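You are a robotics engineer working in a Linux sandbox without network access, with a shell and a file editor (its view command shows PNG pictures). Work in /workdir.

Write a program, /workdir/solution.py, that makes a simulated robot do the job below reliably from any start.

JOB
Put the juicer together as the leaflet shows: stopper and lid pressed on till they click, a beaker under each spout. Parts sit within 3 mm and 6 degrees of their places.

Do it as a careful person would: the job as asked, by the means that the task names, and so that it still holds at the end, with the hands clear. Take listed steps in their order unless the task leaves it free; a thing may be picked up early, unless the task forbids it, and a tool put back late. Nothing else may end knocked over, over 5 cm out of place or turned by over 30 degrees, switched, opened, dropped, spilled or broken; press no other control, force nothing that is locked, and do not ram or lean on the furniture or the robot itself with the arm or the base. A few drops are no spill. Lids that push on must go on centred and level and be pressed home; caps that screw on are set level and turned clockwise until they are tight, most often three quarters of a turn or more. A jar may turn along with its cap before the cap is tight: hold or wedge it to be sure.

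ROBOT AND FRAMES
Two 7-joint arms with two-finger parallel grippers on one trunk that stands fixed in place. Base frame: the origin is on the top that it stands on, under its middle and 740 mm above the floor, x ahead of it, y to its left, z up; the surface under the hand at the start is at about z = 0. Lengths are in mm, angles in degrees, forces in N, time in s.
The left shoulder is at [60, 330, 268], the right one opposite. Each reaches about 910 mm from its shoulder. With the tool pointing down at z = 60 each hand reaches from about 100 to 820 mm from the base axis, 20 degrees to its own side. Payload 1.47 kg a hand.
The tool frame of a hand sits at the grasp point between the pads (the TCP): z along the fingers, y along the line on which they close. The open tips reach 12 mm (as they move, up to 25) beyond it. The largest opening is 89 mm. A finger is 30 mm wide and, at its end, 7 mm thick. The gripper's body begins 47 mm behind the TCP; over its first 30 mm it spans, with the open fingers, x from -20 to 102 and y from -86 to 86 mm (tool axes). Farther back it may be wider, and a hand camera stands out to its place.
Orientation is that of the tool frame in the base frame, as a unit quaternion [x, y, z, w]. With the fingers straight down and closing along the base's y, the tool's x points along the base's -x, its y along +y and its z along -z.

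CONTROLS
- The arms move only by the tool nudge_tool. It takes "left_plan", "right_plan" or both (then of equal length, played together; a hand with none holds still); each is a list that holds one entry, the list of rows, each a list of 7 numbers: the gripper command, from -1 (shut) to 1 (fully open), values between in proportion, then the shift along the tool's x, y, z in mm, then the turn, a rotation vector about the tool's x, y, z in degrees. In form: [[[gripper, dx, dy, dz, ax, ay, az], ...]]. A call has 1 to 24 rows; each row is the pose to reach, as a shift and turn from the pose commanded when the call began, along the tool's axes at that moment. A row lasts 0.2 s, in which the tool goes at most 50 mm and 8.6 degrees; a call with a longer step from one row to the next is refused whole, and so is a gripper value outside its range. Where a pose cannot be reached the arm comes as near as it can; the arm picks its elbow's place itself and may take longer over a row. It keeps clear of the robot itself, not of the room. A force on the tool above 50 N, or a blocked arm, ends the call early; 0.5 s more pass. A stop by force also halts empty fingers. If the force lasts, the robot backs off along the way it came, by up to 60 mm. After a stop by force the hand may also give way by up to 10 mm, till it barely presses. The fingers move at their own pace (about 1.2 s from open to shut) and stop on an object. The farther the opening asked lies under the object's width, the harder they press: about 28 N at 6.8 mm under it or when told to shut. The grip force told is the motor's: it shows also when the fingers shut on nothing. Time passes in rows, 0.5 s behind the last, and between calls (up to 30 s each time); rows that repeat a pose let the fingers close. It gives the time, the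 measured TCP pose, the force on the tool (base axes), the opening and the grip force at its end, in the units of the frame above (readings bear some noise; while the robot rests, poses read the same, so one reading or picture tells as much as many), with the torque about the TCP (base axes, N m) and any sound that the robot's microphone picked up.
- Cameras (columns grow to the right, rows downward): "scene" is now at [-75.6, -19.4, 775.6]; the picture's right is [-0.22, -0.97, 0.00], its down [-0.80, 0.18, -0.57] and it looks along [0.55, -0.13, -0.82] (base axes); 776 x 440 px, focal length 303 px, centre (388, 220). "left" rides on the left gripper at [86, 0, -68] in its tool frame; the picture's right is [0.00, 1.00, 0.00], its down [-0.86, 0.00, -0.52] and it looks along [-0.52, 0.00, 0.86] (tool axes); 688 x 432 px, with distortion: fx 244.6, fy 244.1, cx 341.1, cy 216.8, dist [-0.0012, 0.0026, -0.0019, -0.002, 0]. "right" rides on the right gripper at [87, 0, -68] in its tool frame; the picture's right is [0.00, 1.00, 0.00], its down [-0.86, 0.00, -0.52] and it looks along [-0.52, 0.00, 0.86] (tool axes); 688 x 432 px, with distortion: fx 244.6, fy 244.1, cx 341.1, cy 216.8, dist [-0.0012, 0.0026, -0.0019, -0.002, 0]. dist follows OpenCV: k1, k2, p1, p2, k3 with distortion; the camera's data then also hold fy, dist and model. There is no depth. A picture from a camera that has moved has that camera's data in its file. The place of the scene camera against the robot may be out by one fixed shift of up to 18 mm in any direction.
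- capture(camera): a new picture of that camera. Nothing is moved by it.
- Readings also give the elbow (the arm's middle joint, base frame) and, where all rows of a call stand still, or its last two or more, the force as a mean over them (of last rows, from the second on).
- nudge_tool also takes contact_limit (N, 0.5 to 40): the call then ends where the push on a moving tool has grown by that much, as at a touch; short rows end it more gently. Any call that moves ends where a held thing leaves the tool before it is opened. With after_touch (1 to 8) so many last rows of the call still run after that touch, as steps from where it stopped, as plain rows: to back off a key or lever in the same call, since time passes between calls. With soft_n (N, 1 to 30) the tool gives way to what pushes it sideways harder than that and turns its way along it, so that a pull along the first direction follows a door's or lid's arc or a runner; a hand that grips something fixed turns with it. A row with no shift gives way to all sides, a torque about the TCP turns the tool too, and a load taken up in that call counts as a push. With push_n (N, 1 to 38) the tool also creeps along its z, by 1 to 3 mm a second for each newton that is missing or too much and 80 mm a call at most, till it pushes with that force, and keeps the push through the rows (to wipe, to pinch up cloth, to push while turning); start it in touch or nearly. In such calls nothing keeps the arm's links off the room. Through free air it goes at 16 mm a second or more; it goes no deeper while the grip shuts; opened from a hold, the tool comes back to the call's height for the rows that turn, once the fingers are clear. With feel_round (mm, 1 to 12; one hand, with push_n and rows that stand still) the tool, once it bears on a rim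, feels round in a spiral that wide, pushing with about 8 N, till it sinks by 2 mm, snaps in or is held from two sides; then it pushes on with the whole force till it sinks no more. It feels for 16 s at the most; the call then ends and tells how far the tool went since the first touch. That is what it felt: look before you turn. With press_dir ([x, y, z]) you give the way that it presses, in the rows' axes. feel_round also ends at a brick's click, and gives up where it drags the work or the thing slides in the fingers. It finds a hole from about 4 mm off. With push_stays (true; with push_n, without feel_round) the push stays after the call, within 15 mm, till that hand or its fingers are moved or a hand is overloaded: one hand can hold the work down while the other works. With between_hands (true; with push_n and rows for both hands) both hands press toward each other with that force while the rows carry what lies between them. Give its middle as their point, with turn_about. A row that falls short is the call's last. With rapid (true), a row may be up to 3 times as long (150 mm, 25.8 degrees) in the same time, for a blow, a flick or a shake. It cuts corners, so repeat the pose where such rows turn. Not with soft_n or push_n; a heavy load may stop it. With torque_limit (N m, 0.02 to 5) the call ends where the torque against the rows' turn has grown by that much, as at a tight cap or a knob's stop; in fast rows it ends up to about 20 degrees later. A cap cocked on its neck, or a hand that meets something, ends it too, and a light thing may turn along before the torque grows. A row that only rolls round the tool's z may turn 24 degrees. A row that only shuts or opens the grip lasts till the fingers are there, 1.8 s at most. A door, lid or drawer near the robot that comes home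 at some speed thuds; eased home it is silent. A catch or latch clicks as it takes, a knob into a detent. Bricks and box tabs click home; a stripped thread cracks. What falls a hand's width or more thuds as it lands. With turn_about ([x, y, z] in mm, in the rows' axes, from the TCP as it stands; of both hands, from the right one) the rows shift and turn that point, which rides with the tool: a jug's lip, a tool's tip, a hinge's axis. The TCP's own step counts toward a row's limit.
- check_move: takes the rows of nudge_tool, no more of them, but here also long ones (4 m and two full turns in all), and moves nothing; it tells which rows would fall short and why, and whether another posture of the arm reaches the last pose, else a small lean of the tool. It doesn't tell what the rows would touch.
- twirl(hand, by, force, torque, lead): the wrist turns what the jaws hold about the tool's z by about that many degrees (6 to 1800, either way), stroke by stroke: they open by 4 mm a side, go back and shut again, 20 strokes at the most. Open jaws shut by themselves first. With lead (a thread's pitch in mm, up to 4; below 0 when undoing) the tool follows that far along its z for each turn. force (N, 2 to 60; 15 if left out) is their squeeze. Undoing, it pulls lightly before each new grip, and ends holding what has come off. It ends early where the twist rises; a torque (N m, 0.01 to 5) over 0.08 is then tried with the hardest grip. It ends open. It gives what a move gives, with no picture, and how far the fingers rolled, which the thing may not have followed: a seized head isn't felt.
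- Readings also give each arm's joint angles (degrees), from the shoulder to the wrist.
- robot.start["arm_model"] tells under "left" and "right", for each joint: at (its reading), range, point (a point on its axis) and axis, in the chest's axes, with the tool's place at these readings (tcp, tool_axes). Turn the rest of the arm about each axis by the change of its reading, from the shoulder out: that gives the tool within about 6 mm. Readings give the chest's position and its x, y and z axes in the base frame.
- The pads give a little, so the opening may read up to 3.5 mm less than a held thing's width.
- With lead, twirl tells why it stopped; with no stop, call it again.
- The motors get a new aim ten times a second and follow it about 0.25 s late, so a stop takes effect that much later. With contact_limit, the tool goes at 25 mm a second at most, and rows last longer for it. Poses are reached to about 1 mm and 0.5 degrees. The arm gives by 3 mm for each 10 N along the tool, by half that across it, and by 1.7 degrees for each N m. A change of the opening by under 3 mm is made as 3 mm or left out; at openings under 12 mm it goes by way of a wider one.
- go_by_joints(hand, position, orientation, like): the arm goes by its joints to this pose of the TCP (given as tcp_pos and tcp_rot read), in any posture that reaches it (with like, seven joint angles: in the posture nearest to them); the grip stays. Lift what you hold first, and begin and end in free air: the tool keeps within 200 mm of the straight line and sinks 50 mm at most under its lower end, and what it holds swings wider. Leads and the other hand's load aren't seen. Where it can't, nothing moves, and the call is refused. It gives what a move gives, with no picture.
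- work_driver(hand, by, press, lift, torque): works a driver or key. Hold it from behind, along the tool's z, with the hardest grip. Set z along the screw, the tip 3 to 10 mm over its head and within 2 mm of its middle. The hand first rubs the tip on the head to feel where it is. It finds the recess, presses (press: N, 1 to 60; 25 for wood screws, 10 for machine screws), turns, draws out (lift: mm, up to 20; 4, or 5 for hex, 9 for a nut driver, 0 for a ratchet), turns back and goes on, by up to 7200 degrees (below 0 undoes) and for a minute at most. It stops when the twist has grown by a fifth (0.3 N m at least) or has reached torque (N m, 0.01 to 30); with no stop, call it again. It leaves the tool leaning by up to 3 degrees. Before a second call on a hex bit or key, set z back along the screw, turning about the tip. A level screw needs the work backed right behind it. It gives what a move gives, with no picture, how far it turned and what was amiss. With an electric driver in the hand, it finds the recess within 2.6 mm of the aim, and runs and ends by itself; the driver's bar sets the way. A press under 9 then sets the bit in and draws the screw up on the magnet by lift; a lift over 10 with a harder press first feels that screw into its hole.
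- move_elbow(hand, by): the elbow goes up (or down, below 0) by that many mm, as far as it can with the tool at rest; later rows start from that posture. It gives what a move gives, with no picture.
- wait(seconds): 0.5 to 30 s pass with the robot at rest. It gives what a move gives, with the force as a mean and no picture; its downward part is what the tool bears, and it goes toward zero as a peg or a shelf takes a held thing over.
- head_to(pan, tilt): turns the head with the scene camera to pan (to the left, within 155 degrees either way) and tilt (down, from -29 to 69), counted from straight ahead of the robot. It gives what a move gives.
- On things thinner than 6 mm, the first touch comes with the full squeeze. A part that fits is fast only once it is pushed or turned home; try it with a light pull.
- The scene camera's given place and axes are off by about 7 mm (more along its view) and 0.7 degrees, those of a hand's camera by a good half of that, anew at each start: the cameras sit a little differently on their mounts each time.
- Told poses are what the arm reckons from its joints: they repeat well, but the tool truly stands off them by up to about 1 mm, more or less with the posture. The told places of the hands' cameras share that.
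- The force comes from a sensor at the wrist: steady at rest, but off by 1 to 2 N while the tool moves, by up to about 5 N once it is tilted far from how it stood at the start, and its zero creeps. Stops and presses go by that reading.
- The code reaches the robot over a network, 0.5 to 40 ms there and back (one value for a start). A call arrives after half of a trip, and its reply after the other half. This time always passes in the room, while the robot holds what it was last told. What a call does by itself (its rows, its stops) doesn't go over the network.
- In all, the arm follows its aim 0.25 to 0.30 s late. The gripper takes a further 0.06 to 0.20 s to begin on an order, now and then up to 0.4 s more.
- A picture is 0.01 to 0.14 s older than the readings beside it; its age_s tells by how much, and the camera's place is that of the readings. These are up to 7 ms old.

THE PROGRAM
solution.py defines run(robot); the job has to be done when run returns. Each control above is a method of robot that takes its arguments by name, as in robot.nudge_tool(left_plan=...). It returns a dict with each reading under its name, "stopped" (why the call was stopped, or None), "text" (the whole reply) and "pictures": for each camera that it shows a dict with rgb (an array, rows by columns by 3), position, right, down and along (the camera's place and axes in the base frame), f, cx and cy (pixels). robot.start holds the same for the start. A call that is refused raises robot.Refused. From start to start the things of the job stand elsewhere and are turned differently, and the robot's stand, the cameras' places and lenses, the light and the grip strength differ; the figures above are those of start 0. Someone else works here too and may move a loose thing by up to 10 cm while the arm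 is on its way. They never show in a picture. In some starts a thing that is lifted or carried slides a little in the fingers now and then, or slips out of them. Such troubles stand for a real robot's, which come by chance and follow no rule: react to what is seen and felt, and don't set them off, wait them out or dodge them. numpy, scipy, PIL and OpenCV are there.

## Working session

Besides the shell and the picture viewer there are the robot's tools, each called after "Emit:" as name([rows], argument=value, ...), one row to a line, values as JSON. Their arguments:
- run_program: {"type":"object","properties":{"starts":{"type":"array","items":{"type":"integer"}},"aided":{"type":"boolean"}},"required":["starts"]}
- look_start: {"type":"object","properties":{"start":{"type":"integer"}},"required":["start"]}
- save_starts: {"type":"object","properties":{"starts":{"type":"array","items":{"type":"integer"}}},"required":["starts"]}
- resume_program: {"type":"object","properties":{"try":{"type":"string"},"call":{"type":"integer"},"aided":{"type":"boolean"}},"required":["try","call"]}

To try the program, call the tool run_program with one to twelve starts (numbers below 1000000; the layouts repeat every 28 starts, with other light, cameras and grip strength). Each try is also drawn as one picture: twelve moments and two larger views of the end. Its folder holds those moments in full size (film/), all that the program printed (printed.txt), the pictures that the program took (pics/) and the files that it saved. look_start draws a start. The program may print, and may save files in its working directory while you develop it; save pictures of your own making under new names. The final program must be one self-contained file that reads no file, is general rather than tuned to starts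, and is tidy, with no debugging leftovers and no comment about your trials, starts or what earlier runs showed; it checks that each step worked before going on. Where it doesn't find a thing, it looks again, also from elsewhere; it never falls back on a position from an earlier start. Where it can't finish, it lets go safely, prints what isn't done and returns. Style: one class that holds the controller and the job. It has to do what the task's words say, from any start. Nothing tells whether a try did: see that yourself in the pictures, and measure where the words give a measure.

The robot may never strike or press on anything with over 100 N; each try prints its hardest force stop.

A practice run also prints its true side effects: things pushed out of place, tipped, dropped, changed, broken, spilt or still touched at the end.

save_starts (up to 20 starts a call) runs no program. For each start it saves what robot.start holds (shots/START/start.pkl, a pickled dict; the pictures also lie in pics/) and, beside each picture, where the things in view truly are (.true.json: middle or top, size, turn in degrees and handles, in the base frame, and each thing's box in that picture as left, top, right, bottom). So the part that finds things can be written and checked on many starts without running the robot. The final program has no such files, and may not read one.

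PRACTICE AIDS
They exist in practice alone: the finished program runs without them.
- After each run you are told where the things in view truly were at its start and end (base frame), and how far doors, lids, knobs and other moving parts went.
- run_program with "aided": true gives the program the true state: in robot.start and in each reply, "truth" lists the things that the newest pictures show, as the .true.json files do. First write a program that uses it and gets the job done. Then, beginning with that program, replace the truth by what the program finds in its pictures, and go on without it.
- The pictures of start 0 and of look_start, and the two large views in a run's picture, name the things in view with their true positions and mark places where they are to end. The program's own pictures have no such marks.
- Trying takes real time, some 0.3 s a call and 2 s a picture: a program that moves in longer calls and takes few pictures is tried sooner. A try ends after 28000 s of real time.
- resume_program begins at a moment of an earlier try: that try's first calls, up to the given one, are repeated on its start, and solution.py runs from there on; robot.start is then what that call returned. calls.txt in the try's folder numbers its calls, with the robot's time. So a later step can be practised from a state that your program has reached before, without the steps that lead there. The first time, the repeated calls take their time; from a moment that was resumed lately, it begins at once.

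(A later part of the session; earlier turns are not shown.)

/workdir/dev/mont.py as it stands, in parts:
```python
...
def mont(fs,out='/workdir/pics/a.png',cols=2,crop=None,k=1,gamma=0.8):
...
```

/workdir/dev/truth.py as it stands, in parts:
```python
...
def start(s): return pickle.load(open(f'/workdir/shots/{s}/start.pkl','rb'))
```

```bash
cd /workdir; cat dev/kin0.py dev/lib0.py dev/vis0.py dev/truth.py dev/mont.py
```

```text
import numpy as np
from scipy.spatial.transform import Rotation as Rot
class Arm:
    def __init__(s,start,h):
        m=start['arm_model'][h]; c=np.array(start['chest position'])
        s.at=np.array(m['at']); s.lim=np.array(m['range']); s.pt=np.array(m['point'])+c
        s.ax=np.array(m['axis']); s.ax/=np.linalg.norm(s.ax,axis=1)[:,None]
        s.tcp=np.array(m['tcp'])+c; s.tool=Rot.from_matrix(np.array(m['tool_axes']).T).as_matrix(); s.sg=np.sign(s.ax[0,2])
    def fk(s,q):
        q=np.atleast_2d(q); n=len(q); R=np.tile(np.eye(3),(n,1,1)); t=np.zeros((n,3)); pts=[];axs=[]
        for j in range(7):
            pts.append(R@s.pt[j]+t); axs.append(R@s.ax[j])
            R=R@Rot.from_rotvec(np.radians(q[:,j]-s.at[j])[:,None]*s.ax[j]).as_matrix()
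            t=pts[-1]-R@s.pt[j]
        return R@s.tcp+t,R@s.tool,np.stack(pts,1),np.stack(axs,1)
    def ik(s,p,R,q3=0):
        p=np.atleast_2d(p).astype(float); R=R.reshape(-1,3,3); n=len(p)
        w=p-247*R[:,:,2]-s.pt[0]; az=np.degrees(np.arctan2(w[:,1],w[:,0]))
        hd=np.degrees(np.arctan2(R[:,1,1],R[:,0,1]))-90
        q=np.tile([0,0,q3,100,0,80,0.],(n,1)); q[:,0]=s.sg*az-q3; q[:,6]=(s.sg*(az-hd))%360-180
        fr=[0,1,3,4,5,6]
        for _ in range(25):
            a,B,pts,axs=s.fk(q)
            e=np.c_[p-a,200*Rot.from_matrix(R@B.transpose(0,2,1)).as_rotvec()]
            J=np.concatenate([np.cross(axs,a[:,None]-pts),200*axs],2)[:,fr]
            d=np.degrees(np.linalg.solve(J@J.transpose(0,2,1)+100*np.eye(6),J@e[...,None])[...,0])
            q[:,fr]+=d/np.maximum(1,np.abs(d).max(1)/25)[:,None]
        q[:,6]=(q[:,6]+180)%360-180
        return q,np.linalg.norm(e,axis=1)
import numpy as np, time
from scipy.spatial.transform import Rotation as Rot
DOWN=Rot.from_quat([0,1,0,0]).as_matrix()
def rz(a): return Rot.from_euler('z',a,degrees=True).as_matrix()
def ry(a): return Rot.from_euler('y',a,degrees=True).as_matrix()
def rx(a): return Rot.from_euler('x',a,degrees=True).as_matrix()
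class Bot:
    def __init__(s,robot):
        s.r=robot; s.last=robot.start; s.grip={'left':1,'right':1}
    def pose(s,h):
        return np.array(s.last[h+'_tcp_pos'],float), Rot.from_quat(s.last[h+'_tcp_rot']).as_matrix()
    def call(s,name,**k):
        t=time.time()
        o=getattr(s.r,name)(**k)
        if 'left_tcp_pos' in o: s.last=o
        return o
    def move(s,h,p,R=None,g=None,step=45,turn=8,**k):
        if g is not None: s.grip[h]=g
        while True:
            p0,R0=s.pose(h)
            if R is None: R=R0
            d=R0.T@(np.array(p,float)-p0); a=Rot.from_matrix(R0.T@R).as_rotvec(degrees=True)
            n=int(max(1,np.ceil(np.linalg.norm(d)/step),np.ceil(np.linalg.norm(a)/turn)))
            rows=[[s.grip[h],*(d*i/n),*(a*i/n)] for i in range(1,min(n,24)+1)]
            rows=[[float(x) for x in r] for r in rows]
            o=s.call('nudge_tool',**{h+'_plan':[rows]},**k)
            if o['stopped']: print('STOP',o['stopped'])
            if n<=24 or o['stopped']: return o
    def cam_at(s,h,c,R):
        return s.move(h,np.array(c)-R@np.array([86,0,-68.]),R)
    def view(s,h,target,az,el,dist,safe=None):
        """camera looks at target, heading az, pitch el below horizontal"""
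        R=rz(az)@ry(el-59)@DOWN
        d=rz(az)@np.array([np.cos(np.radians(el)),0,-np.sin(np.radians(el))])
        c=np.array(target,float)-dist*d
        p=c-R@np.array([86,0,-68.])
        return p,R
    def turnto(s,h,p,R,via=None):
        o=s.move(h,p,R)
        p1,R1=s.pose(h)
        print(h,np.round(p1-p,1),np.round(Rot.from_matrix(R1.T@R).magnitude()*57.3,1),o[h+'_joint angles'],o.get(h+" joints allow a turn about the tool's z of"))
        return o
    def jgo(s,h,p,R,q3=0):
        from kin0 import Arm
        import pickle; q,e=Arm(pickle.load(open('/workdir/shots/0/start.pkl','rb')),h).ik(p,R,q3)
        t=s.last['clock']
        try:
            o=s.call('go_by_joints',hand=h,position=[float(v) for v in p],orientation=[float(v) for v in Rot.from_matrix(R).as_quat()],like=[float(v) for v in q[0]])
        except s.r.Refused as x:
            print('REFUSED',h,p,q.round(),e.round(),x); return
        p1,R1=s.pose(h)
        print('jgo',h,q[0].round(),e.round(1),o[h+'_joint angles'],np.round(p1-p,1),np.round(Rot.from_matrix(R1.T@R).magnitude()*57.3,1),'dt',round(o['clock']-t,1),o['stopped'])
        return o
    def rep(s,h,tag):
        o=s.last; extra={k:v for k,v in o.items() if not any(k.startswith(a) for a in ('left','right','chest','head','text','pictures','clock','truth','stopped in'))}; extra['stopped']=(extra['stopped'] or '')[:75]
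        print(tag,'t',o['clock'],o[h+'_tcp_pos'],'F',o[h+'_contact_force'],'T',o[h+'_ft_torque'],'gap',o[h+'_finger_gap'],o[h+'_finger_force'],extra)
    def fine(s,h,p,R,n=3,verbose=False):
        for i in range(n):
            p1,R1=s.pose(h); e=np.linalg.norm(p1-p); a=Rot.from_matrix(R1.T@R).magnitude()*57.3
            if verbose: print('  fine',np.round(p1-p,1),round(a,2))
            if e<0.3 and a<0.2: break
            s.move(h,p,R)
    def gap(s,h,g):
        s.grip[h]=-1 if g<=0 else min(1,g/44.5-1)
        s.call('nudge_tool',**{h+'_plan':[[[s.grip[h],0,0,0,0,0,0]]]})
    def dz(s,h,d,n=None,**k):
        p,R=s.pose(h); v=R.T@[0,0,d]; n=n or int(min(24,max(1,np.ceil(abs(d)/5))))
        return s.call('nudge_tool',**{h+'_plan':[[[s.grip[h],*map(float,v*i/n),0,0,0] for i in range(1,n+1)]]},**k)
    def pick(s,h,p,hd,g,top=330):
        R=rz(hd)@DOWN; p=np.array(p,float)
        s.jgo(h,[p[0],p[1],top],R); s.gap(h,g); s.move(h,p+[0,0,40],R); s.rep(h,'above')
        s.move(h,p,R,step=10); s.rep(h,'down'); s.gap(h,0); s.rep(h,'shut'); s.move(h,p+[0,0,30],R,step=10); s.call('wait',seconds=.5); s.rep(h,'lifted'); s.r.capture(camera=h)
        s.move(h,[p[0],p[1],top],R)
    def put(s,h,p,hd,drop,top=330,lim=8):
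        R=rz(hd)@DOWN; p=np.array(p,float)
        s.jgo(h,[p[0],p[1],top],R); s.move(h,p,R); s.rep(h,'over'); s.r.capture(camera=h)
        s.dz(h,-drop,contact_limit=lim); s.rep(h,'touch'); s.r.capture(camera=h)
    def leave(s,h,g,top=330):
        s.gap(h,g); s.rep(h,'open'); p,R=s.pose(h); s.move(h,p+[0,0,30],R,step=10); s.move(h,[p[0],p[1],top],R); s.r.capture(camera=h)
def u(a): return np.array([np.cos(np.radians(a)),np.sin(np.radians(a)),0])
import numpy as np, cv2, json, glob
from scipy.spatial.transform import Rotation as Rot
from scipy.optimize import least_squares
from scipy import ndimage as ndi
def rz(a): return Rot.from_euler('z',a,degrees=True).as_matrix()
class Pic:
    def __init__(s,f):
        s.f=f; s.d=json.load(open(f[:-4]+'.json')); s.bgr=cv2.imread(f)
        s.img=cv2.GaussianBlur(s.bgr.astype(np.float32),(0,0),0.7)
        s.R0=np.array([s.d['right'],s.d['down'],s.d['along']]).T; s.p0=np.array(s.d['position'])
        s.set(np.zeros(6))
    def set(s,c):
        s.p=s.p0+s.R0@c[:3]; s.R=s.R0@Rot.from_rotvec(c[3:6],degrees=True).as_matrix()
    def proj(s,P):
        q=(np.asarray(P,float)-s.p)@s.R; x=q[...,0]/q[...,2]; y=q[...,1]/q[...,2]
        k1,k2,p1,p2,_=s.d.get('dist',[0]*5); r=x*x+y*y; g=1+k1*r+k2*r*r
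        return np.stack([s.d['cx']+s.d['f']*(x*g+2*p1*x*y+p2*(r+2*x*x)), s.d['cy']+s.d.get('fy',s.d['f'])*(y*g+p1*(r+2*y*y)+2*p2*x*y)],-1)
    def ray(s,uv):
        K=np.array([[s.d['f'],0,s.d['cx']],[0,s.d.get('fy',s.d['f']),s.d['cy']],[0,0,1]])
        n=cv2.undistortPoints(np.array(uv,float).reshape(-1,1,2),K,np.array(s.d.get('dist',[0.]*5),float)).reshape(-1,2)
        return np.c_[n,np.ones(len(n))]@s.R.T
    def ortho(s,c,yaw,z,half,k):
        g=np.arange(-half,half,1/k)+0.5/k; X,Y=np.meshgrid(g,-g)
        P=np.stack([X,Y,X*0+z],-1)@rz(yaw).T+[c[0],c[1],0]
        uv=s.proj(P).astype(np.float32)
        return cv2.remap(s.bgr,uv[...,0],uv[...,1],cv2.INTER_CUBIC)
def circ(r,z,c=(0,0),n=90,a0=0,a1=360):
    a=np.radians(np.linspace(a0,a1,n)); return np.c_[c[0]+r*np.cos(a),c[1]+r*np.sin(a),a*0+z]
def seg(a,b,n=10): return np.linspace(a,b,n)
def box(x0,x1,y0,y1,z0,z1):
    o=[]
    for z in (z0,z1): o+= [seg((x0,y0,z),(x1,y0,z)),seg((x1,y0,z),(x1,y1,z)),seg((x1,y1,z),(x0,y1,z)),seg((x0,y1,z),(x0,y0,z))]
    for x in (x0,x1):
        for y in (y0,y1): o.append(seg((x,y,z0),(x,y,z1)))
    return o
def place(cs,x,y,yaw,z=0): return [c@rz(yaw).T+[x,y,z] for c in cs]
def overlay(p,cs,k=3,pad=12,col=(0,255,255),gamma=0.75,size=None):
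    uv=[p.proj(c) for c in cs]; a=np.vstack(uv)
    lo=np.maximum(a.min(0)-pad,0).astype(int); hi=np.minimum(a.max(0)+pad,p.bgr.shape[1::-1]).astype(int)
    if size: k=size/max(hi-lo)
    im=cv2.resize(p.bgr[lo[1]:hi[1],lo[0]:hi[0]],None,fx=k,fy=k,interpolation=cv2.INTER_CUBIC)
    im=((im/255.)**gamma*255).astype(np.uint8)
    for u in uv:
        for q in u: cv2.circle(im,tuple((((q-lo+0.5)*k-0.5)*16).astype(int)),12,col,-1,cv2.LINE_AA,4)
    return im
def edges(p,c,L):
    uv=p.proj(c); t=np.gradient(uv,axis=0); t/=np.linalg.norm(t,axis=1)[:,None]+1e-9; n=np.c_[-t[:,1],t[:,0]]
    s=np.arange(-L-0.5,L+0.51,0.25)
    q=(uv[:,None]+n[:,None]*s[None,:,None]).astype(np.float32)
    v=cv2.remap(p.img,q[...,0],q[...,1],cv2.INTER_CUBIC)
    g=np.linalg.norm(v[:,4:]-v[:,:-4],axis=-1); s=s[2:-2]
    i=g.argmax(1); ok=(i>0)&(i<len(s)-1)&(g.max(1)>3); i=np.clip(i,1,len(s)-2); r=np.arange(len(i))
    a,b,d=g[r,i-1],g[r,i],g[r,i+1]
    off=s[i]+0.25*0.5*(a-d)/(a-2*b+d-1e-9)
    return uv+n*off[:,None],n,ok
def fit(items,x,free,Ls=(5,3,2,1.5,1.5),prior=None,verbose=True):
    """items: list of (pic, camkey, fn(x)->curves); x dict"""
    x=dict(x)
    def setc(p,k,x): p.set(np.array([x.get(f'{k}{i}',0) for i in range(6)],float))
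    for L in Ls:
        obs=[]
        for p,k,fn in items:
            setc(p,k,x); obs.append([edges(p,c,L) for c in fn(x)])
        def res(v):
            y=dict(x); y.update(zip(free,v)); r=[]
            for (p,k,fn),o in zip(items,obs):
                setc(p,k,y)
                for c,(e,n,ok) in zip(fn(y),o): r.append(((p.proj(c)-e)*n).sum(1)[ok])
            if prior: r.append([(y[k]-m)/s*0.5 for k,(m,s) in prior.items()])
            return np.concatenate(r)
        sol=least_squares(res,[x.get(k,0) for k in free],loss='cauchy',f_scale=max(0.3,L/6))
        x.update(zip(free,sol.x))
    for p,k,fn in items: setc(p,k,x)
    if verbose: print({k:round(float(x[k]),2) for k in free},'med',np.median(np.abs(sol.fun)).round(2),len(sol.fun))
    return x
import json,pickle,glob,numpy as np
def things(s):
    out=[]
    for c in ['scene','right','left']:
        for t in json.load(open(f'/workdir/shots/{s}/pics/000_{c}.true.json'))['things']:
            if not any(o['name']==t['name'] and np.allclose(o['centre'],t['centre'],atol=2) for o in out): out.append(t)
    return out
def start(s): return pickle.load(open(f'/workdir/shots/{s}/start.pkl','rb'))
import cv2,glob,sys,numpy as np
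def mont(fs,out='/workdir/pics/a.png',cols=2,crop=None,k=1,gamma=0.8):
    ims=[]
    for f in fs:
        im=cv2.imread(f) if isinstance(f,str) else f
        if crop: im=im[crop[1]:crop[3],crop[0]:crop[2]]
        im=((im/255.)**gamma*255).astype(np.uint8)
        if k!=1: im=cv2.resize(im,None,fx=k,fy=k,interpolation=cv2.INTER_CUBIC if k>1 else cv2.INTER_AREA)
        if isinstance(f,str): cv2.putText(im,f.split('/')[-1][:-4],(4,14),0,0.5,(0,255,255),1)
        ims.append(im)
    H=max(i.shape[0] for i in ims);W=max(i.shape[1] for i in ims)
    ims=[np.pad(i,((0,H-i.shape[0]),(0,W-i.shape[1]),(0,0))) for i in ims]
    while len(ims)%cols: ims.append(ims[0]*0)
    cv2.imwrite(out,np.vstack([np.hstack(ims[i:i+cols]) for i in range(0,len(ims),cols)]))
```

View /workdir/start0/pics/000_scene.png

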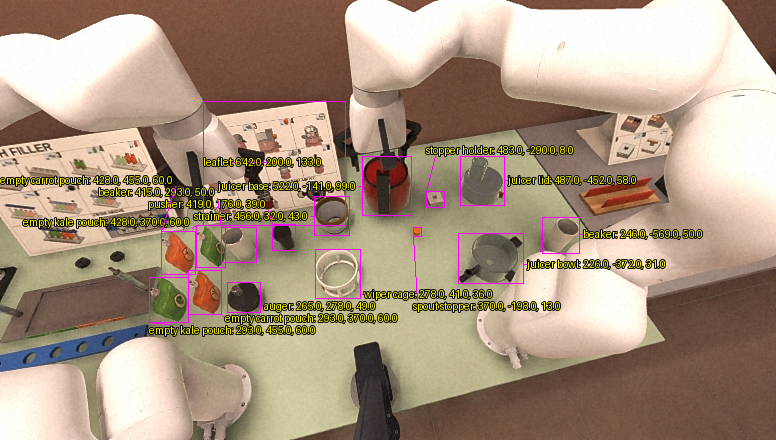

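```bash
cd /workdir; ls runs/009_start35 runs/009_start35/pics; cat runs/009_start35/printed.txt | head -60; cat shots/0/pics/000_scene.true.json | python3 -c "
import json,sys
d=json.load(sys.stdin)
for t in d['things']: print(t)"
```

```text
runs/009_start35:
calls.txt
film
film.png
pics
printed.txt
solution.py

runs/009_start35/pics:
000_left.json
000_left.png
000_right.json
000_right.png
000_scene.json
000_scene.png
004_right.json
004_right.png
006_right.json
006_right.png
008_right.json
008_right.png
011_right.json
011_right.png
013_right.json
013_right.png
015_right.json
015_right.png
019_left.json
019_left.png
022_left.json
022_left.png
024_left.json
024_left.png
027_left.json
027_left.png
029_left.json
029_left.png
031_left.json
031_left.png
56.97308707237244
{'name': 'juicer base', 'centre': [522.0, -141.0, 99.0], 'size': [148.0, 166.0, 198.0], 'yaw': 73.0, 'tilt': 0, 'foot_top_z': [0.0, 198.0], 'box': [362, 156, 411, 215]}
{'name': 'juicer bowl', 'centre': [226.0, -372.0, 31.0], 'size': [213.0, 136.0, 62.0], 'yaw': 111.0, 'tilt': 0, 'foot_top_z': [0.0, 62.0], 'box': [458, 233, 523, 283]}
{'name': 'wiper cage', 'centre': [278.0, 41.0, 36.0], 'size': [107.0, 107.0, 71.0], 'yaw': 115.0, 'tilt': 0, 'foot_top_z': [0.0, 71.0], 'box': [315, 249, 360, 298]}
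{'name': 'strainer', 'centre': [456.0, 32.0, 43.0], 'size': [95.0, 95.0, 85.0], 'yaw': -160.0, 'tilt': 0, 'foot_top_z': [0.0, 85.0], 'box': [314, 196, 349, 235]}
{'name': 'auger', 'centre': [265.0, 278.0, 49.0], 'size': [73.0, 73.0, 98.0], 'yaw': -114.0, 'tilt': 0, 'foot_top_z': [0.0, 98.0], 'box': [227, 282, 260, 312]}
{'name': 'pusher', 'centre': [419.0, 176.0, 39.0], 'size': [50.0, 50.0, 78.0], 'yaw': -171.0, 'tilt': 0, 'foot_top_z': [0.0, 78.0], 'box': [272, 224, 295, 250]}
{'name': 'beaker', 'centre': [415.0, 293.0, 50.0], 'size': [57.0, 56.0, 100.0], 'yaw': -172.0, 'tilt': 0, 'foot_top_z': [0.0, 100.0], 'box': [221, 227, 256, 262]}
{'name': 'beaker', 'centre': [246.0, -569.0, 50.0], 'size': [57.0, 56.0, 100.0], 'yaw': 116.0, 'tilt': 0, 'foot_top_z': [0.0, 100.0], 'box': [542, 217, 579, 253]}
{'name': 'spout stopper', 'centre': [370.0, -198.0, 13.0], 'size': [22.0, 22.0, 26.0], 'yaw': 141.0, 'tilt': 0, 'foot_top_z': [0.0, 26.0], 'box': [413, 227, 421, 236]}
{'name': 'juicer lid', 'centre': [487.0, -452.0, 58.0], 'size': [129.0, 140.0, 115.0], 'yaw': 139.0, 'tilt': 0, 'foot_top_z': [0.0, 115.0], 'box': [460, 156, 504, 205]}
{'name': 'empty carrot pouch', 'centre': [293.0, 370.0, 60.0], 'size': [89.0, 36.0, 119.0], 'yaw': 0.0, 'tilt': 0, 'foot_top_z': [0.0, 119.0], 'box': [188, 270, 221, 314]}
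{'name': 'empty kale pouch', 'centre': [428.0, 370.0, 60.0], 'size': [89.0, 36.0, 119.0], 'yaw': 0.0, 'tilt': 0, 'foot_top_z': [0.0, 119.0], 'box': [196, 225, 225, 267]}
{'name': 'stopper holder', 'centre': [483.0, -290.0, 8.0], 'size': [45.0, 45.0, 16.0], 'yaw': -90.0, 'tilt': 0, 'foot_top_z': [0.0, 16.0], 'box': [426, 191, 444, 207]}
{'name': 'leaflet', 'centre': [642.0, 200.0, 133.0], 'size': [420.0, 193.0, 265.0], 'yaw': -90.0, 'tilt': 0, 'foot_top_z': [0.0, 265.0], 'box': [203, 101, 345, 225]}
{'name': 'empty kale pouch', 'centre': [293.0, 455.0, 60.0], 'size': [89.0, 36.0, 119.0], 'yaw': 0.0, 'tilt': 0, 'foot_top_z': [0.0, 119.0], 'box': [149, 277, 188, 322]}
{'name': 'empty carrot pouch', 'centre': [428.0, 455.0, 60.0], 'size': [89.0, 36.0, 119.0], 'yaw': 0.0, 'tilt': 0, 'foot_top_z': [0.0, 119.0], 'box': [161, 231, 195, 274]}
```

```bash
cd /workdir; python3 -c "
import sys,glob; sys.path.insert(0,'dev')
from mont import mont
fs=sorted(glob.glob('runs/009_start35/pics/0[0-3][0-9]_*.png'))[3:]
mont(fs[:6],cols=2,out='pics/a.png'); mont(fs[6:],cols=2,out='pics/b.png')
"; ls runs/00[5678]_start0/pics | grep png | tr '\n' ' '; cat runs/009_start35/pics/004_right.json
```

```text
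000_left.png 000_right.png 000_scene.png 003_right.png 005_right.png 008_right.png 010_right.png 012_right.png 014_right.png 017_right.png 019_right.png 023_right.png 025_right.png 027_right.png 030_right.png 032_right.png 034_right.png 038_right.png 040_right.png 042_right.png 045_right.png 047_right.png 049_right.png 052_right.png 054_right.png 059_left.png 061_left.png 064_left.png 066_left.png 068_left.png 071_left.png 073_left.png 075_left.png 077_left.png 080_left.png 082_left.png 084_left.png 086_left.png 000_left.png 000_right.png 000_scene.png 005_scene.png 010_right.png 015_right.png 020_right.png 025_right.png 030_right.png 035_right.png 040_right.png 045_right.png 050_left.png 051_right.png 054_left.png 056_left.png 057_right.png 059_left.png 060_right.png 062_left.png 063_right.png 069_left.png 074_left.png 079_left.png 084_left.png 000_left.png 000_right.png 000_scene.png 016_right.png 026_right.png 029_right.png 033_right.png 048_right.png 057_right.png 060_right.png 070_right.png 075_right.png 085_right.png 090_right.png 092_right.png 097_right.png 107_right.png 112_right.png 114_right.png 119_right.png 130_left.png 138_left.png 147_left.png 156_left.png 166_right.png 171_right.png 173_right.png 177_right.png 186_right.png 191_right.png 193_right.png 198_right.png 207_right.png 212_right.png 214_right.png 218_right.png 219_scene.png {"position": [448.7, -176.1, 467.6], "right": [-1.0, 0.0016, -0.0054], "down": [-0.0013, 0.8566, 0.516], "along": [0.0054, 0.516, -0.8566], "f": 244.6, "cx": 341.1, "cy": 216.8, "fy": 244.1, "dist": [-0.0012, 0.0026, -0.0019, -0.002, 0], "model": "radial", "age_s": 0.034}
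```

View /workdir/pics/a.png

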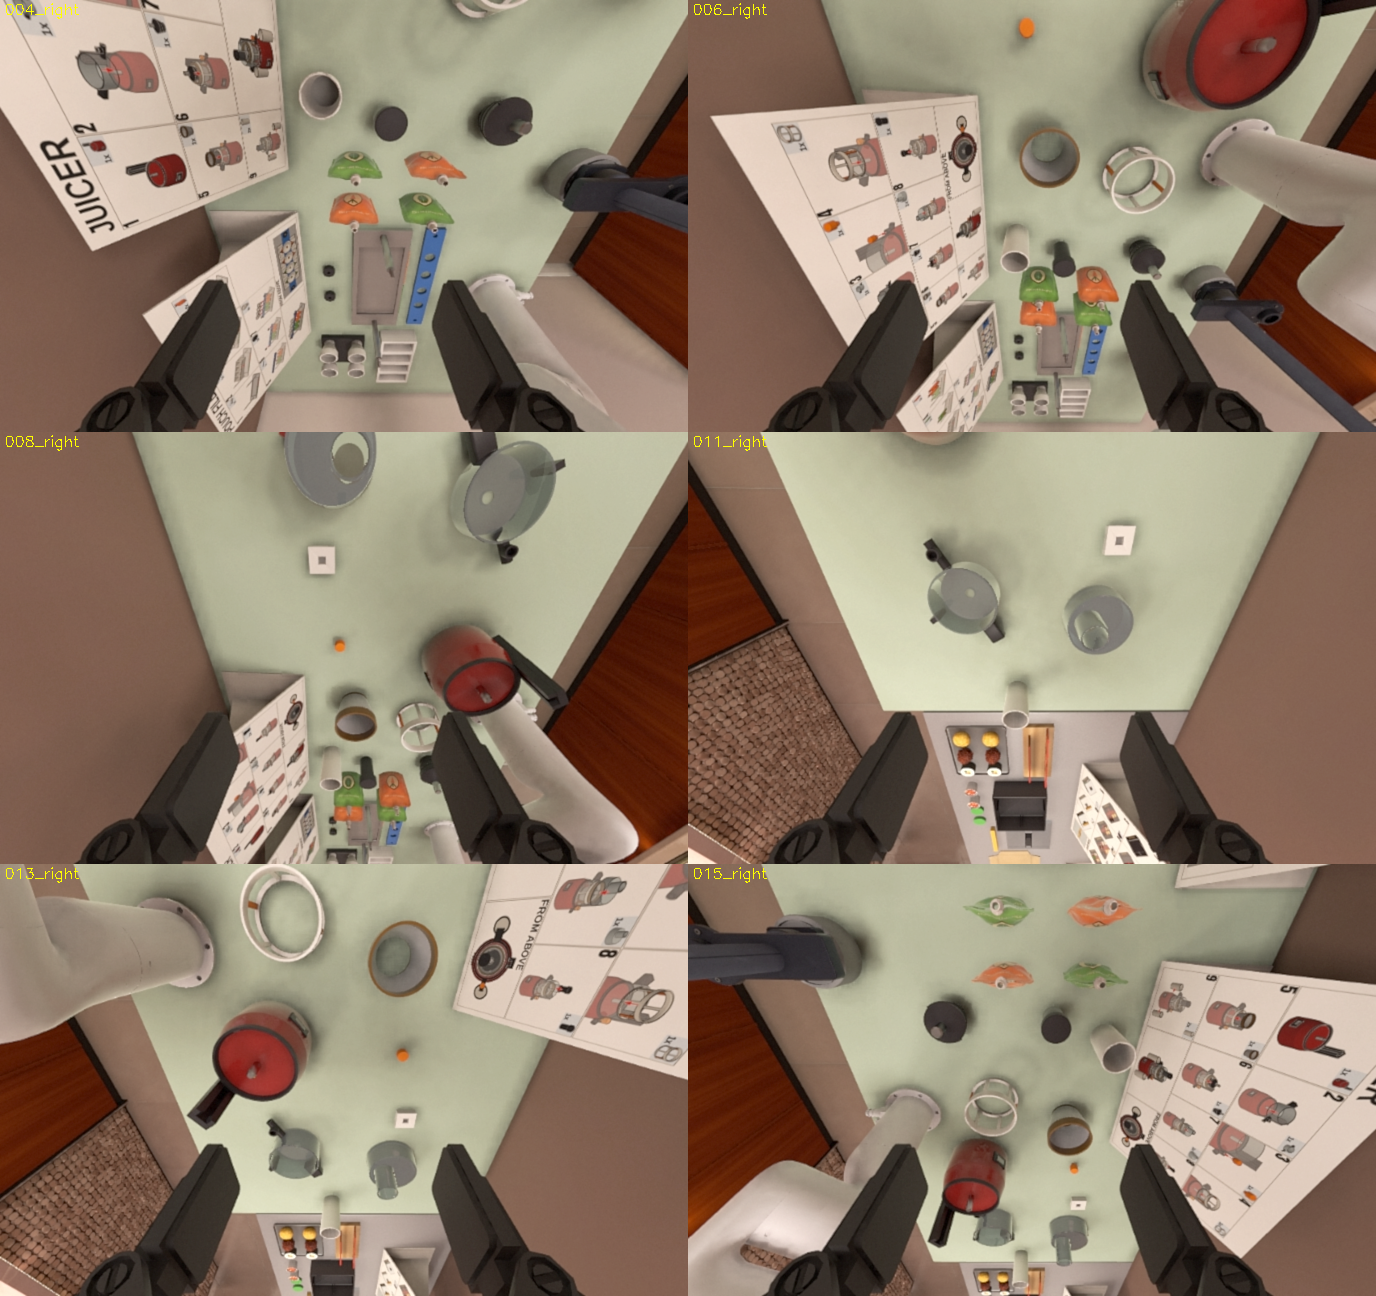

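```bash
cd /workdir; python3 -c "
import sys,glob; sys.path.insert(0,'dev')
from mont import mont
fs=sorted(glob.glob('runs/007_start0/pics/*.png'))[3:]
print([f[-13:] for f in fs])
mont(fs[:9],cols=3,out='pics/a.png',k=0.8)
fs=sorted(glob.glob('runs/008_start0/pics/*.png'))[3:]
print([f[-13:] for f in fs])
mont(fs[-13:-1],cols=3,out='pics/b.png',k=0.8)
"
```

```text
['016_right.png', '026_right.png', '029_right.png', '033_right.png', '048_right.png', '057_right.png', '060_right.png', '070_right.png', '075_right.png']
['097_right.png', '107_right.png', '112_right.png', '114_right.png', '119_right.png', '/130_left.png', '/138_left.png', '/147_left.png', '/156_left.png', '166_right.png', '171_right.png', '173_right.png', '177_right.png', '186_right.png', '191_right.png', '193_right.png', '198_right.png', '207_right.png', '212_right.png', '214_right.png', '218_right.png', '219_scene.png']
```

View /workdir/pics/a.png

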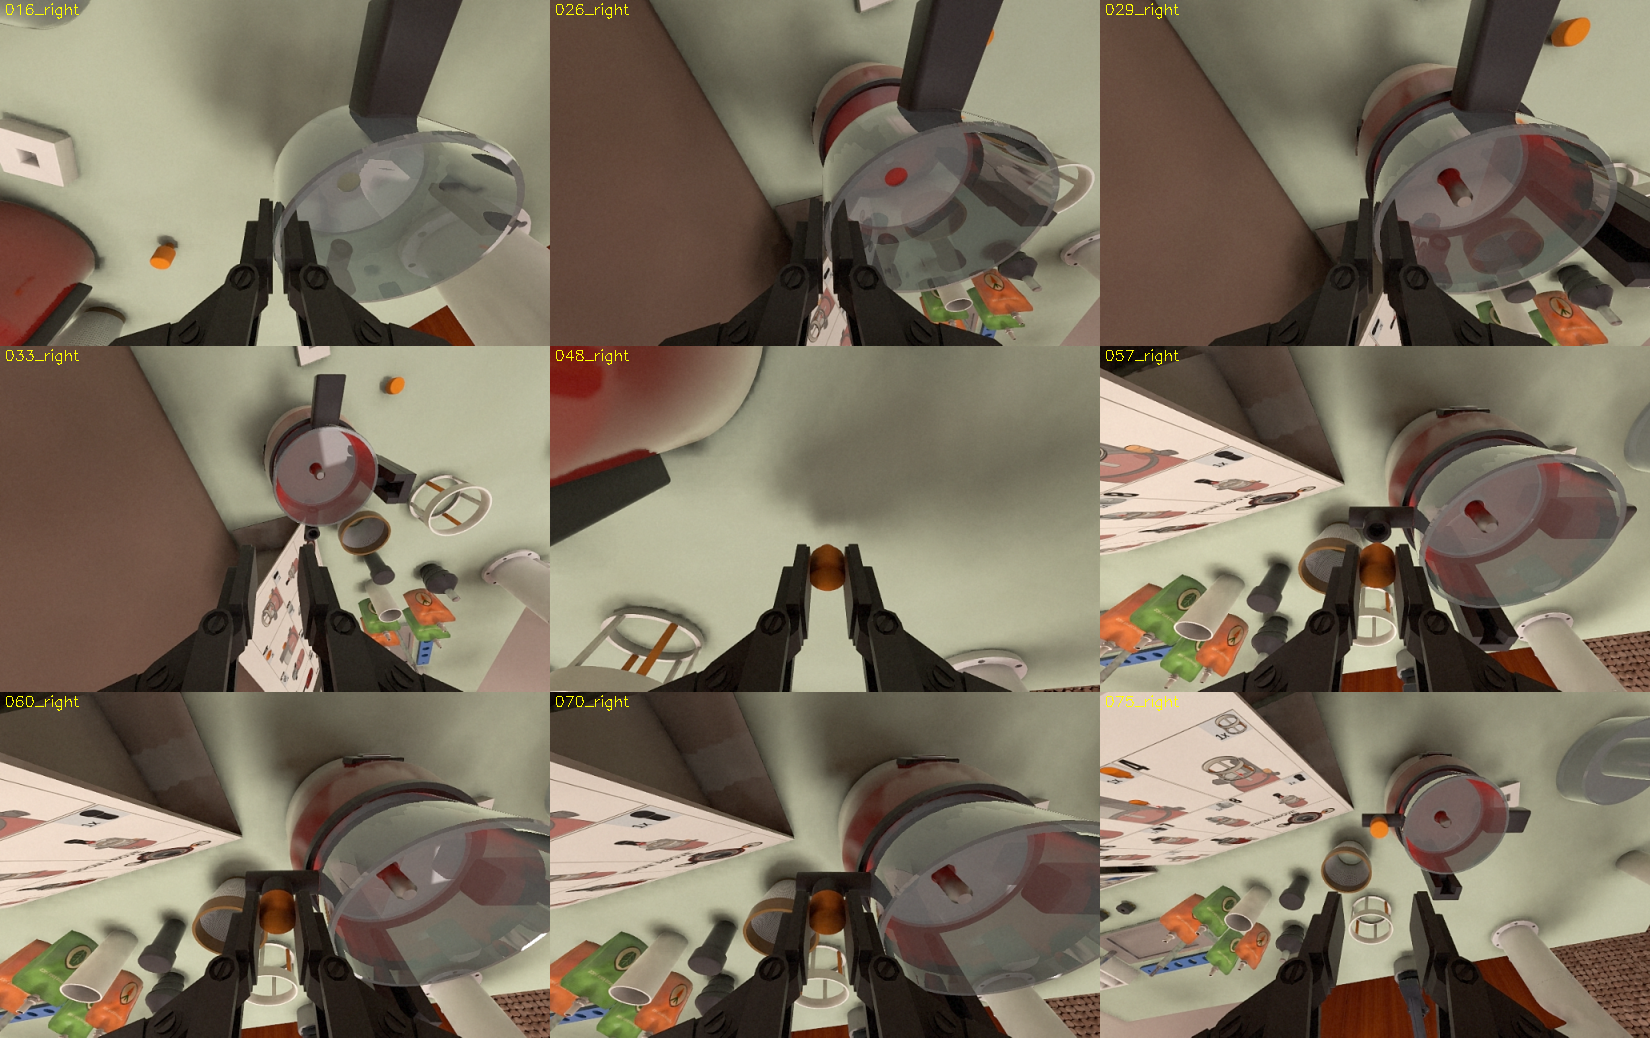

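View /workdir/pics/b.png

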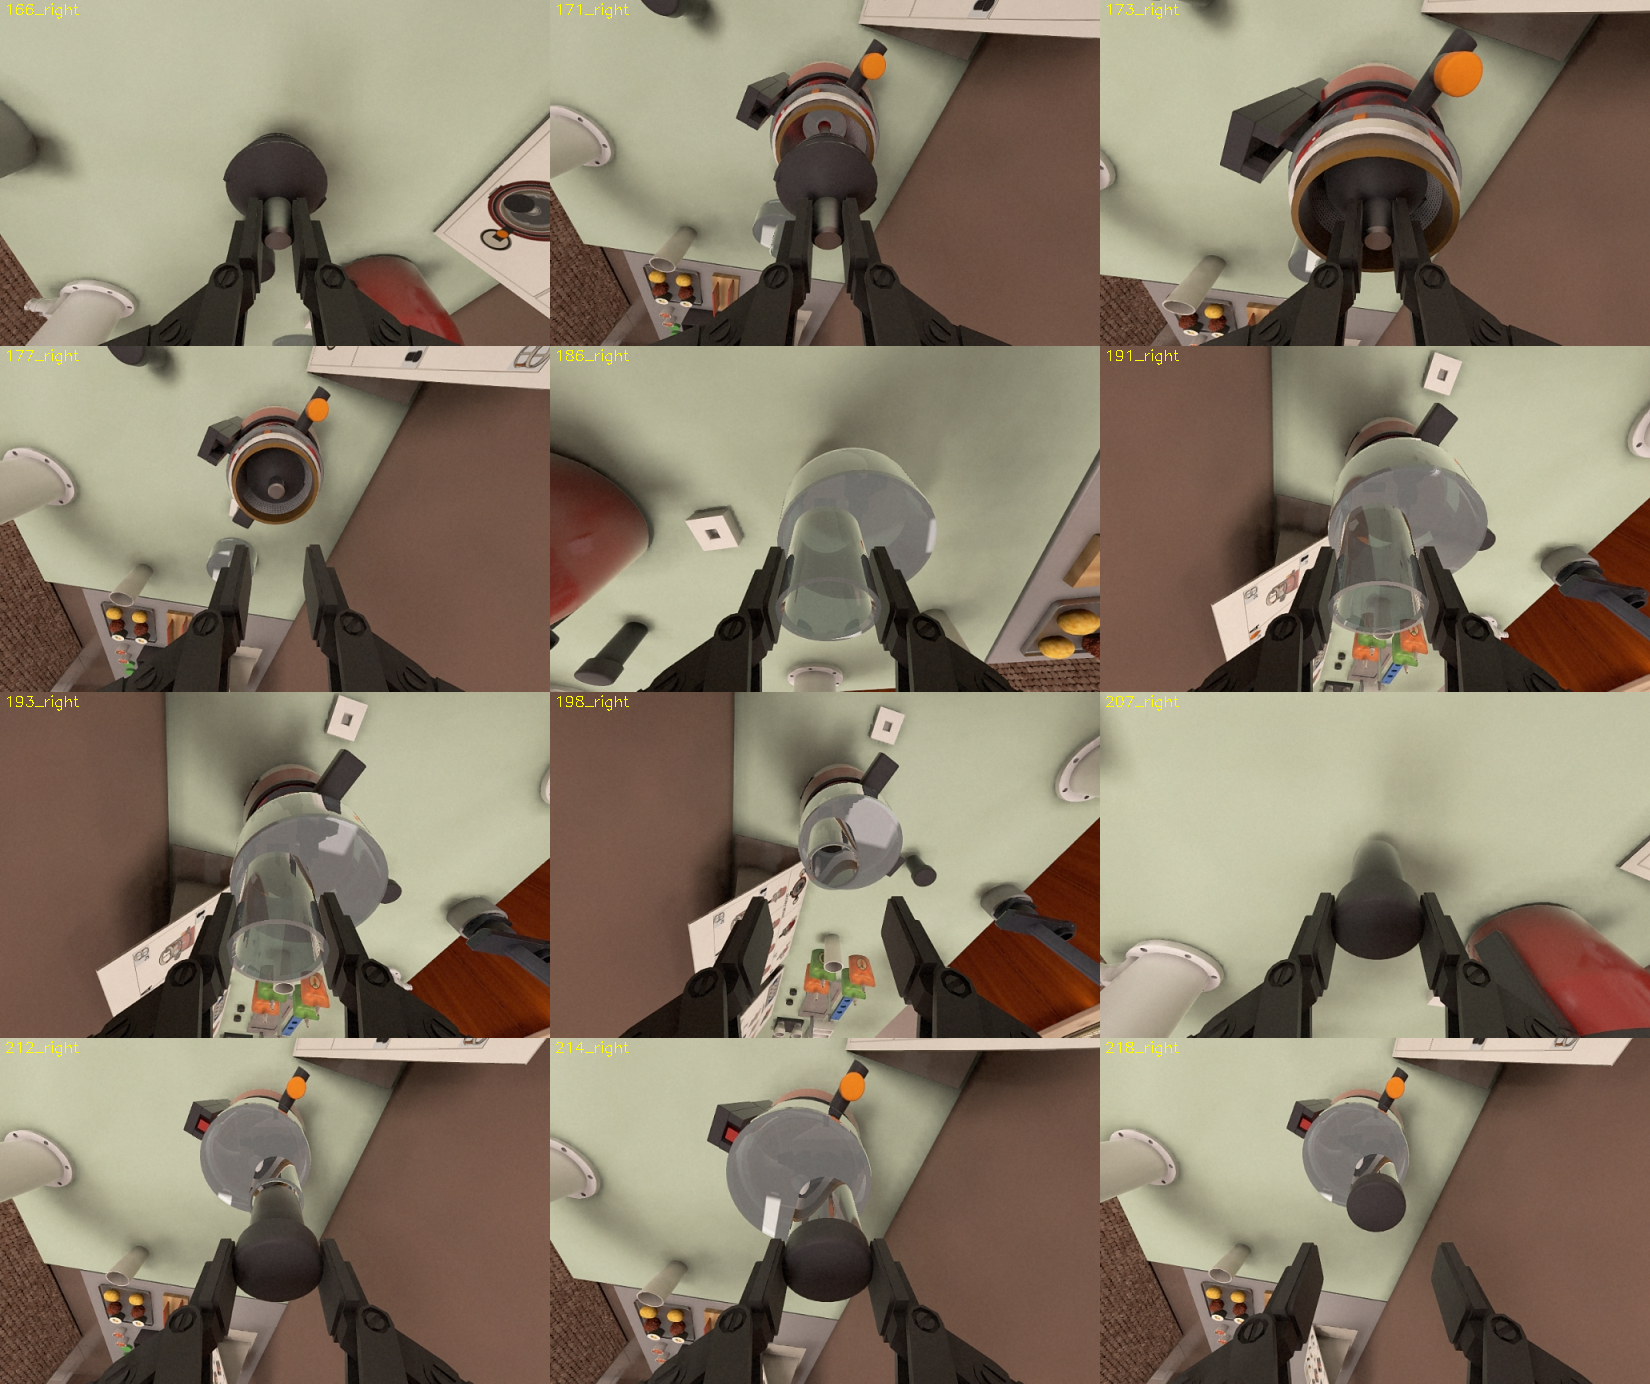

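```bash
cd /workdir; python3 -c "
import sys,glob; sys.path.insert(0,'dev')
from mont import mont
fs=sorted(glob.glob('runs/005_start0/pics/*.png'))[3:]
mont(fs,cols=6,out='pics/a.png',k=0.45)
from truth import *
s=start(0); print(s['arm_model']['left']['range'],s['arm_model']['right']['range']); print(s['arm_model']['right']); print(s.keys()); print(s['pictures']['left'].keys()); print(s['text'][:1500])
"
```

```text
[[-175.0, 175.0], [-116.0, 118.0], [-175.0, 175.0], [-3.0, 181.0], [-175.0, 175.0], [-95.0, 178.0], [-175.0, 175.0]] [[-175.0, 175.0], [-116.0, 118.0], [-175.0, 175.0], [-3.0, 181.0], [-175.0, 175.0], [-95.0, 178.0], [-175.0, 175.0]]
{'at': [53.54, -17.33, -15.12, 119.14, -4.56, 77.65, -140.0], 'range': [[-175.0, 175.0], [-116.0, 118.0], [-175.0, 175.0], [-3.0, 181.0], [-175.0, 175.0], [-95.0, 178.0], [-175.0, 175.0]], 'point': [[60.0, -330.0, 0.0], [60.0, -330.0, 0.0], [8.1, -400.2, 279.7], [47.9, -369.4, 294.8], [320.6, -148.2, 297.1], [320.6, -148.2, 297.1], [378.8, -99.3, 200.1]], 'axis': [[0.0, 0.0, 1.0], [-0.8043, 0.5942, 0.0], [-0.177, -0.2395, 0.9546], [-0.6285, 0.7739, 0.0777], [0.7477, 0.6287, -0.2138], [-0.6435, 0.7654, 0.0], [0.0001, 0.0001, -1.0]], 'slides': [False, False, False, False, False, False, False], 'tcp': [378.8, -99.3, 50.3], 'tool_axes': [[-1.0, -0.001, -0.0001], [-0.001, 1.0, 0.0001], [0.0001, 0.0001, -1.0]]}
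dict_keys(['stopped', 'text', 'clock', 'left_tcp_pos', 'left_tcp_rot', 'left_contact_force', 'left_ft_torque', 'left_finger_gap', 'left_finger_force', 'left_joint angles', 'left_elbow', 'right_tcp_pos', 'right_tcp_rot', 'right_contact_force', 'right_ft_torque', 'right_finger_gap', 'right_finger_force', 'right_joint angles', 'right_elbow', 'chest position', 'chest axes', 'head pan, tilt', 'pictures', 'arm_model'])
dict_keys(['position', 'right', 'down', 'along', 'f', 'cx', 'cy', 'fy', 'dist', 'model', 'age_s', 'rgb'])
clock: 0.0
left_tcp_pos: [341.0, 191.9, 339.2]
left_tcp_rot: [0.002, 1.0, 0.001, 0.0]
left_contact_force: [0.0, 0.0, 0.0]
left_ft_torque: [0.0, 0.0, 0.0]
left_finger_gap: 88.8
left_finger_force: 0.0
left_joint angles: [68.4, -38.5, -29.1, 127.2, -17.7, 87.8, -134.6]
left_elbow: [30.1, 475.1, 526.1]
right_tcp_pos: [379.0, -99.0, 318.2]
right_tcp_rot: [-0.001, 1.0, 0.0, 0.0]
right_contact_force: [0.0, 0.0, 0.0]
right_ft_torque: [0.0, 0.0, 0.0]
right_finger_gap: 88.8
right_finger_force: 0.1
right_joint angles: [53.5, -17.3, -15.1, 119.1, -4.6, 77.6, -140.0]
right_elbow: [48.0, -368.9, 563.0]
chest position: [-0.1, 0.0, 268.0]
chest axes: [[1.0, 0.0004, 0.0], [-0.0004, 1.0, 0.0], [0.0, 0.0, 1.0]]
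head pan, tilt: [-12.9, 55.3]
```

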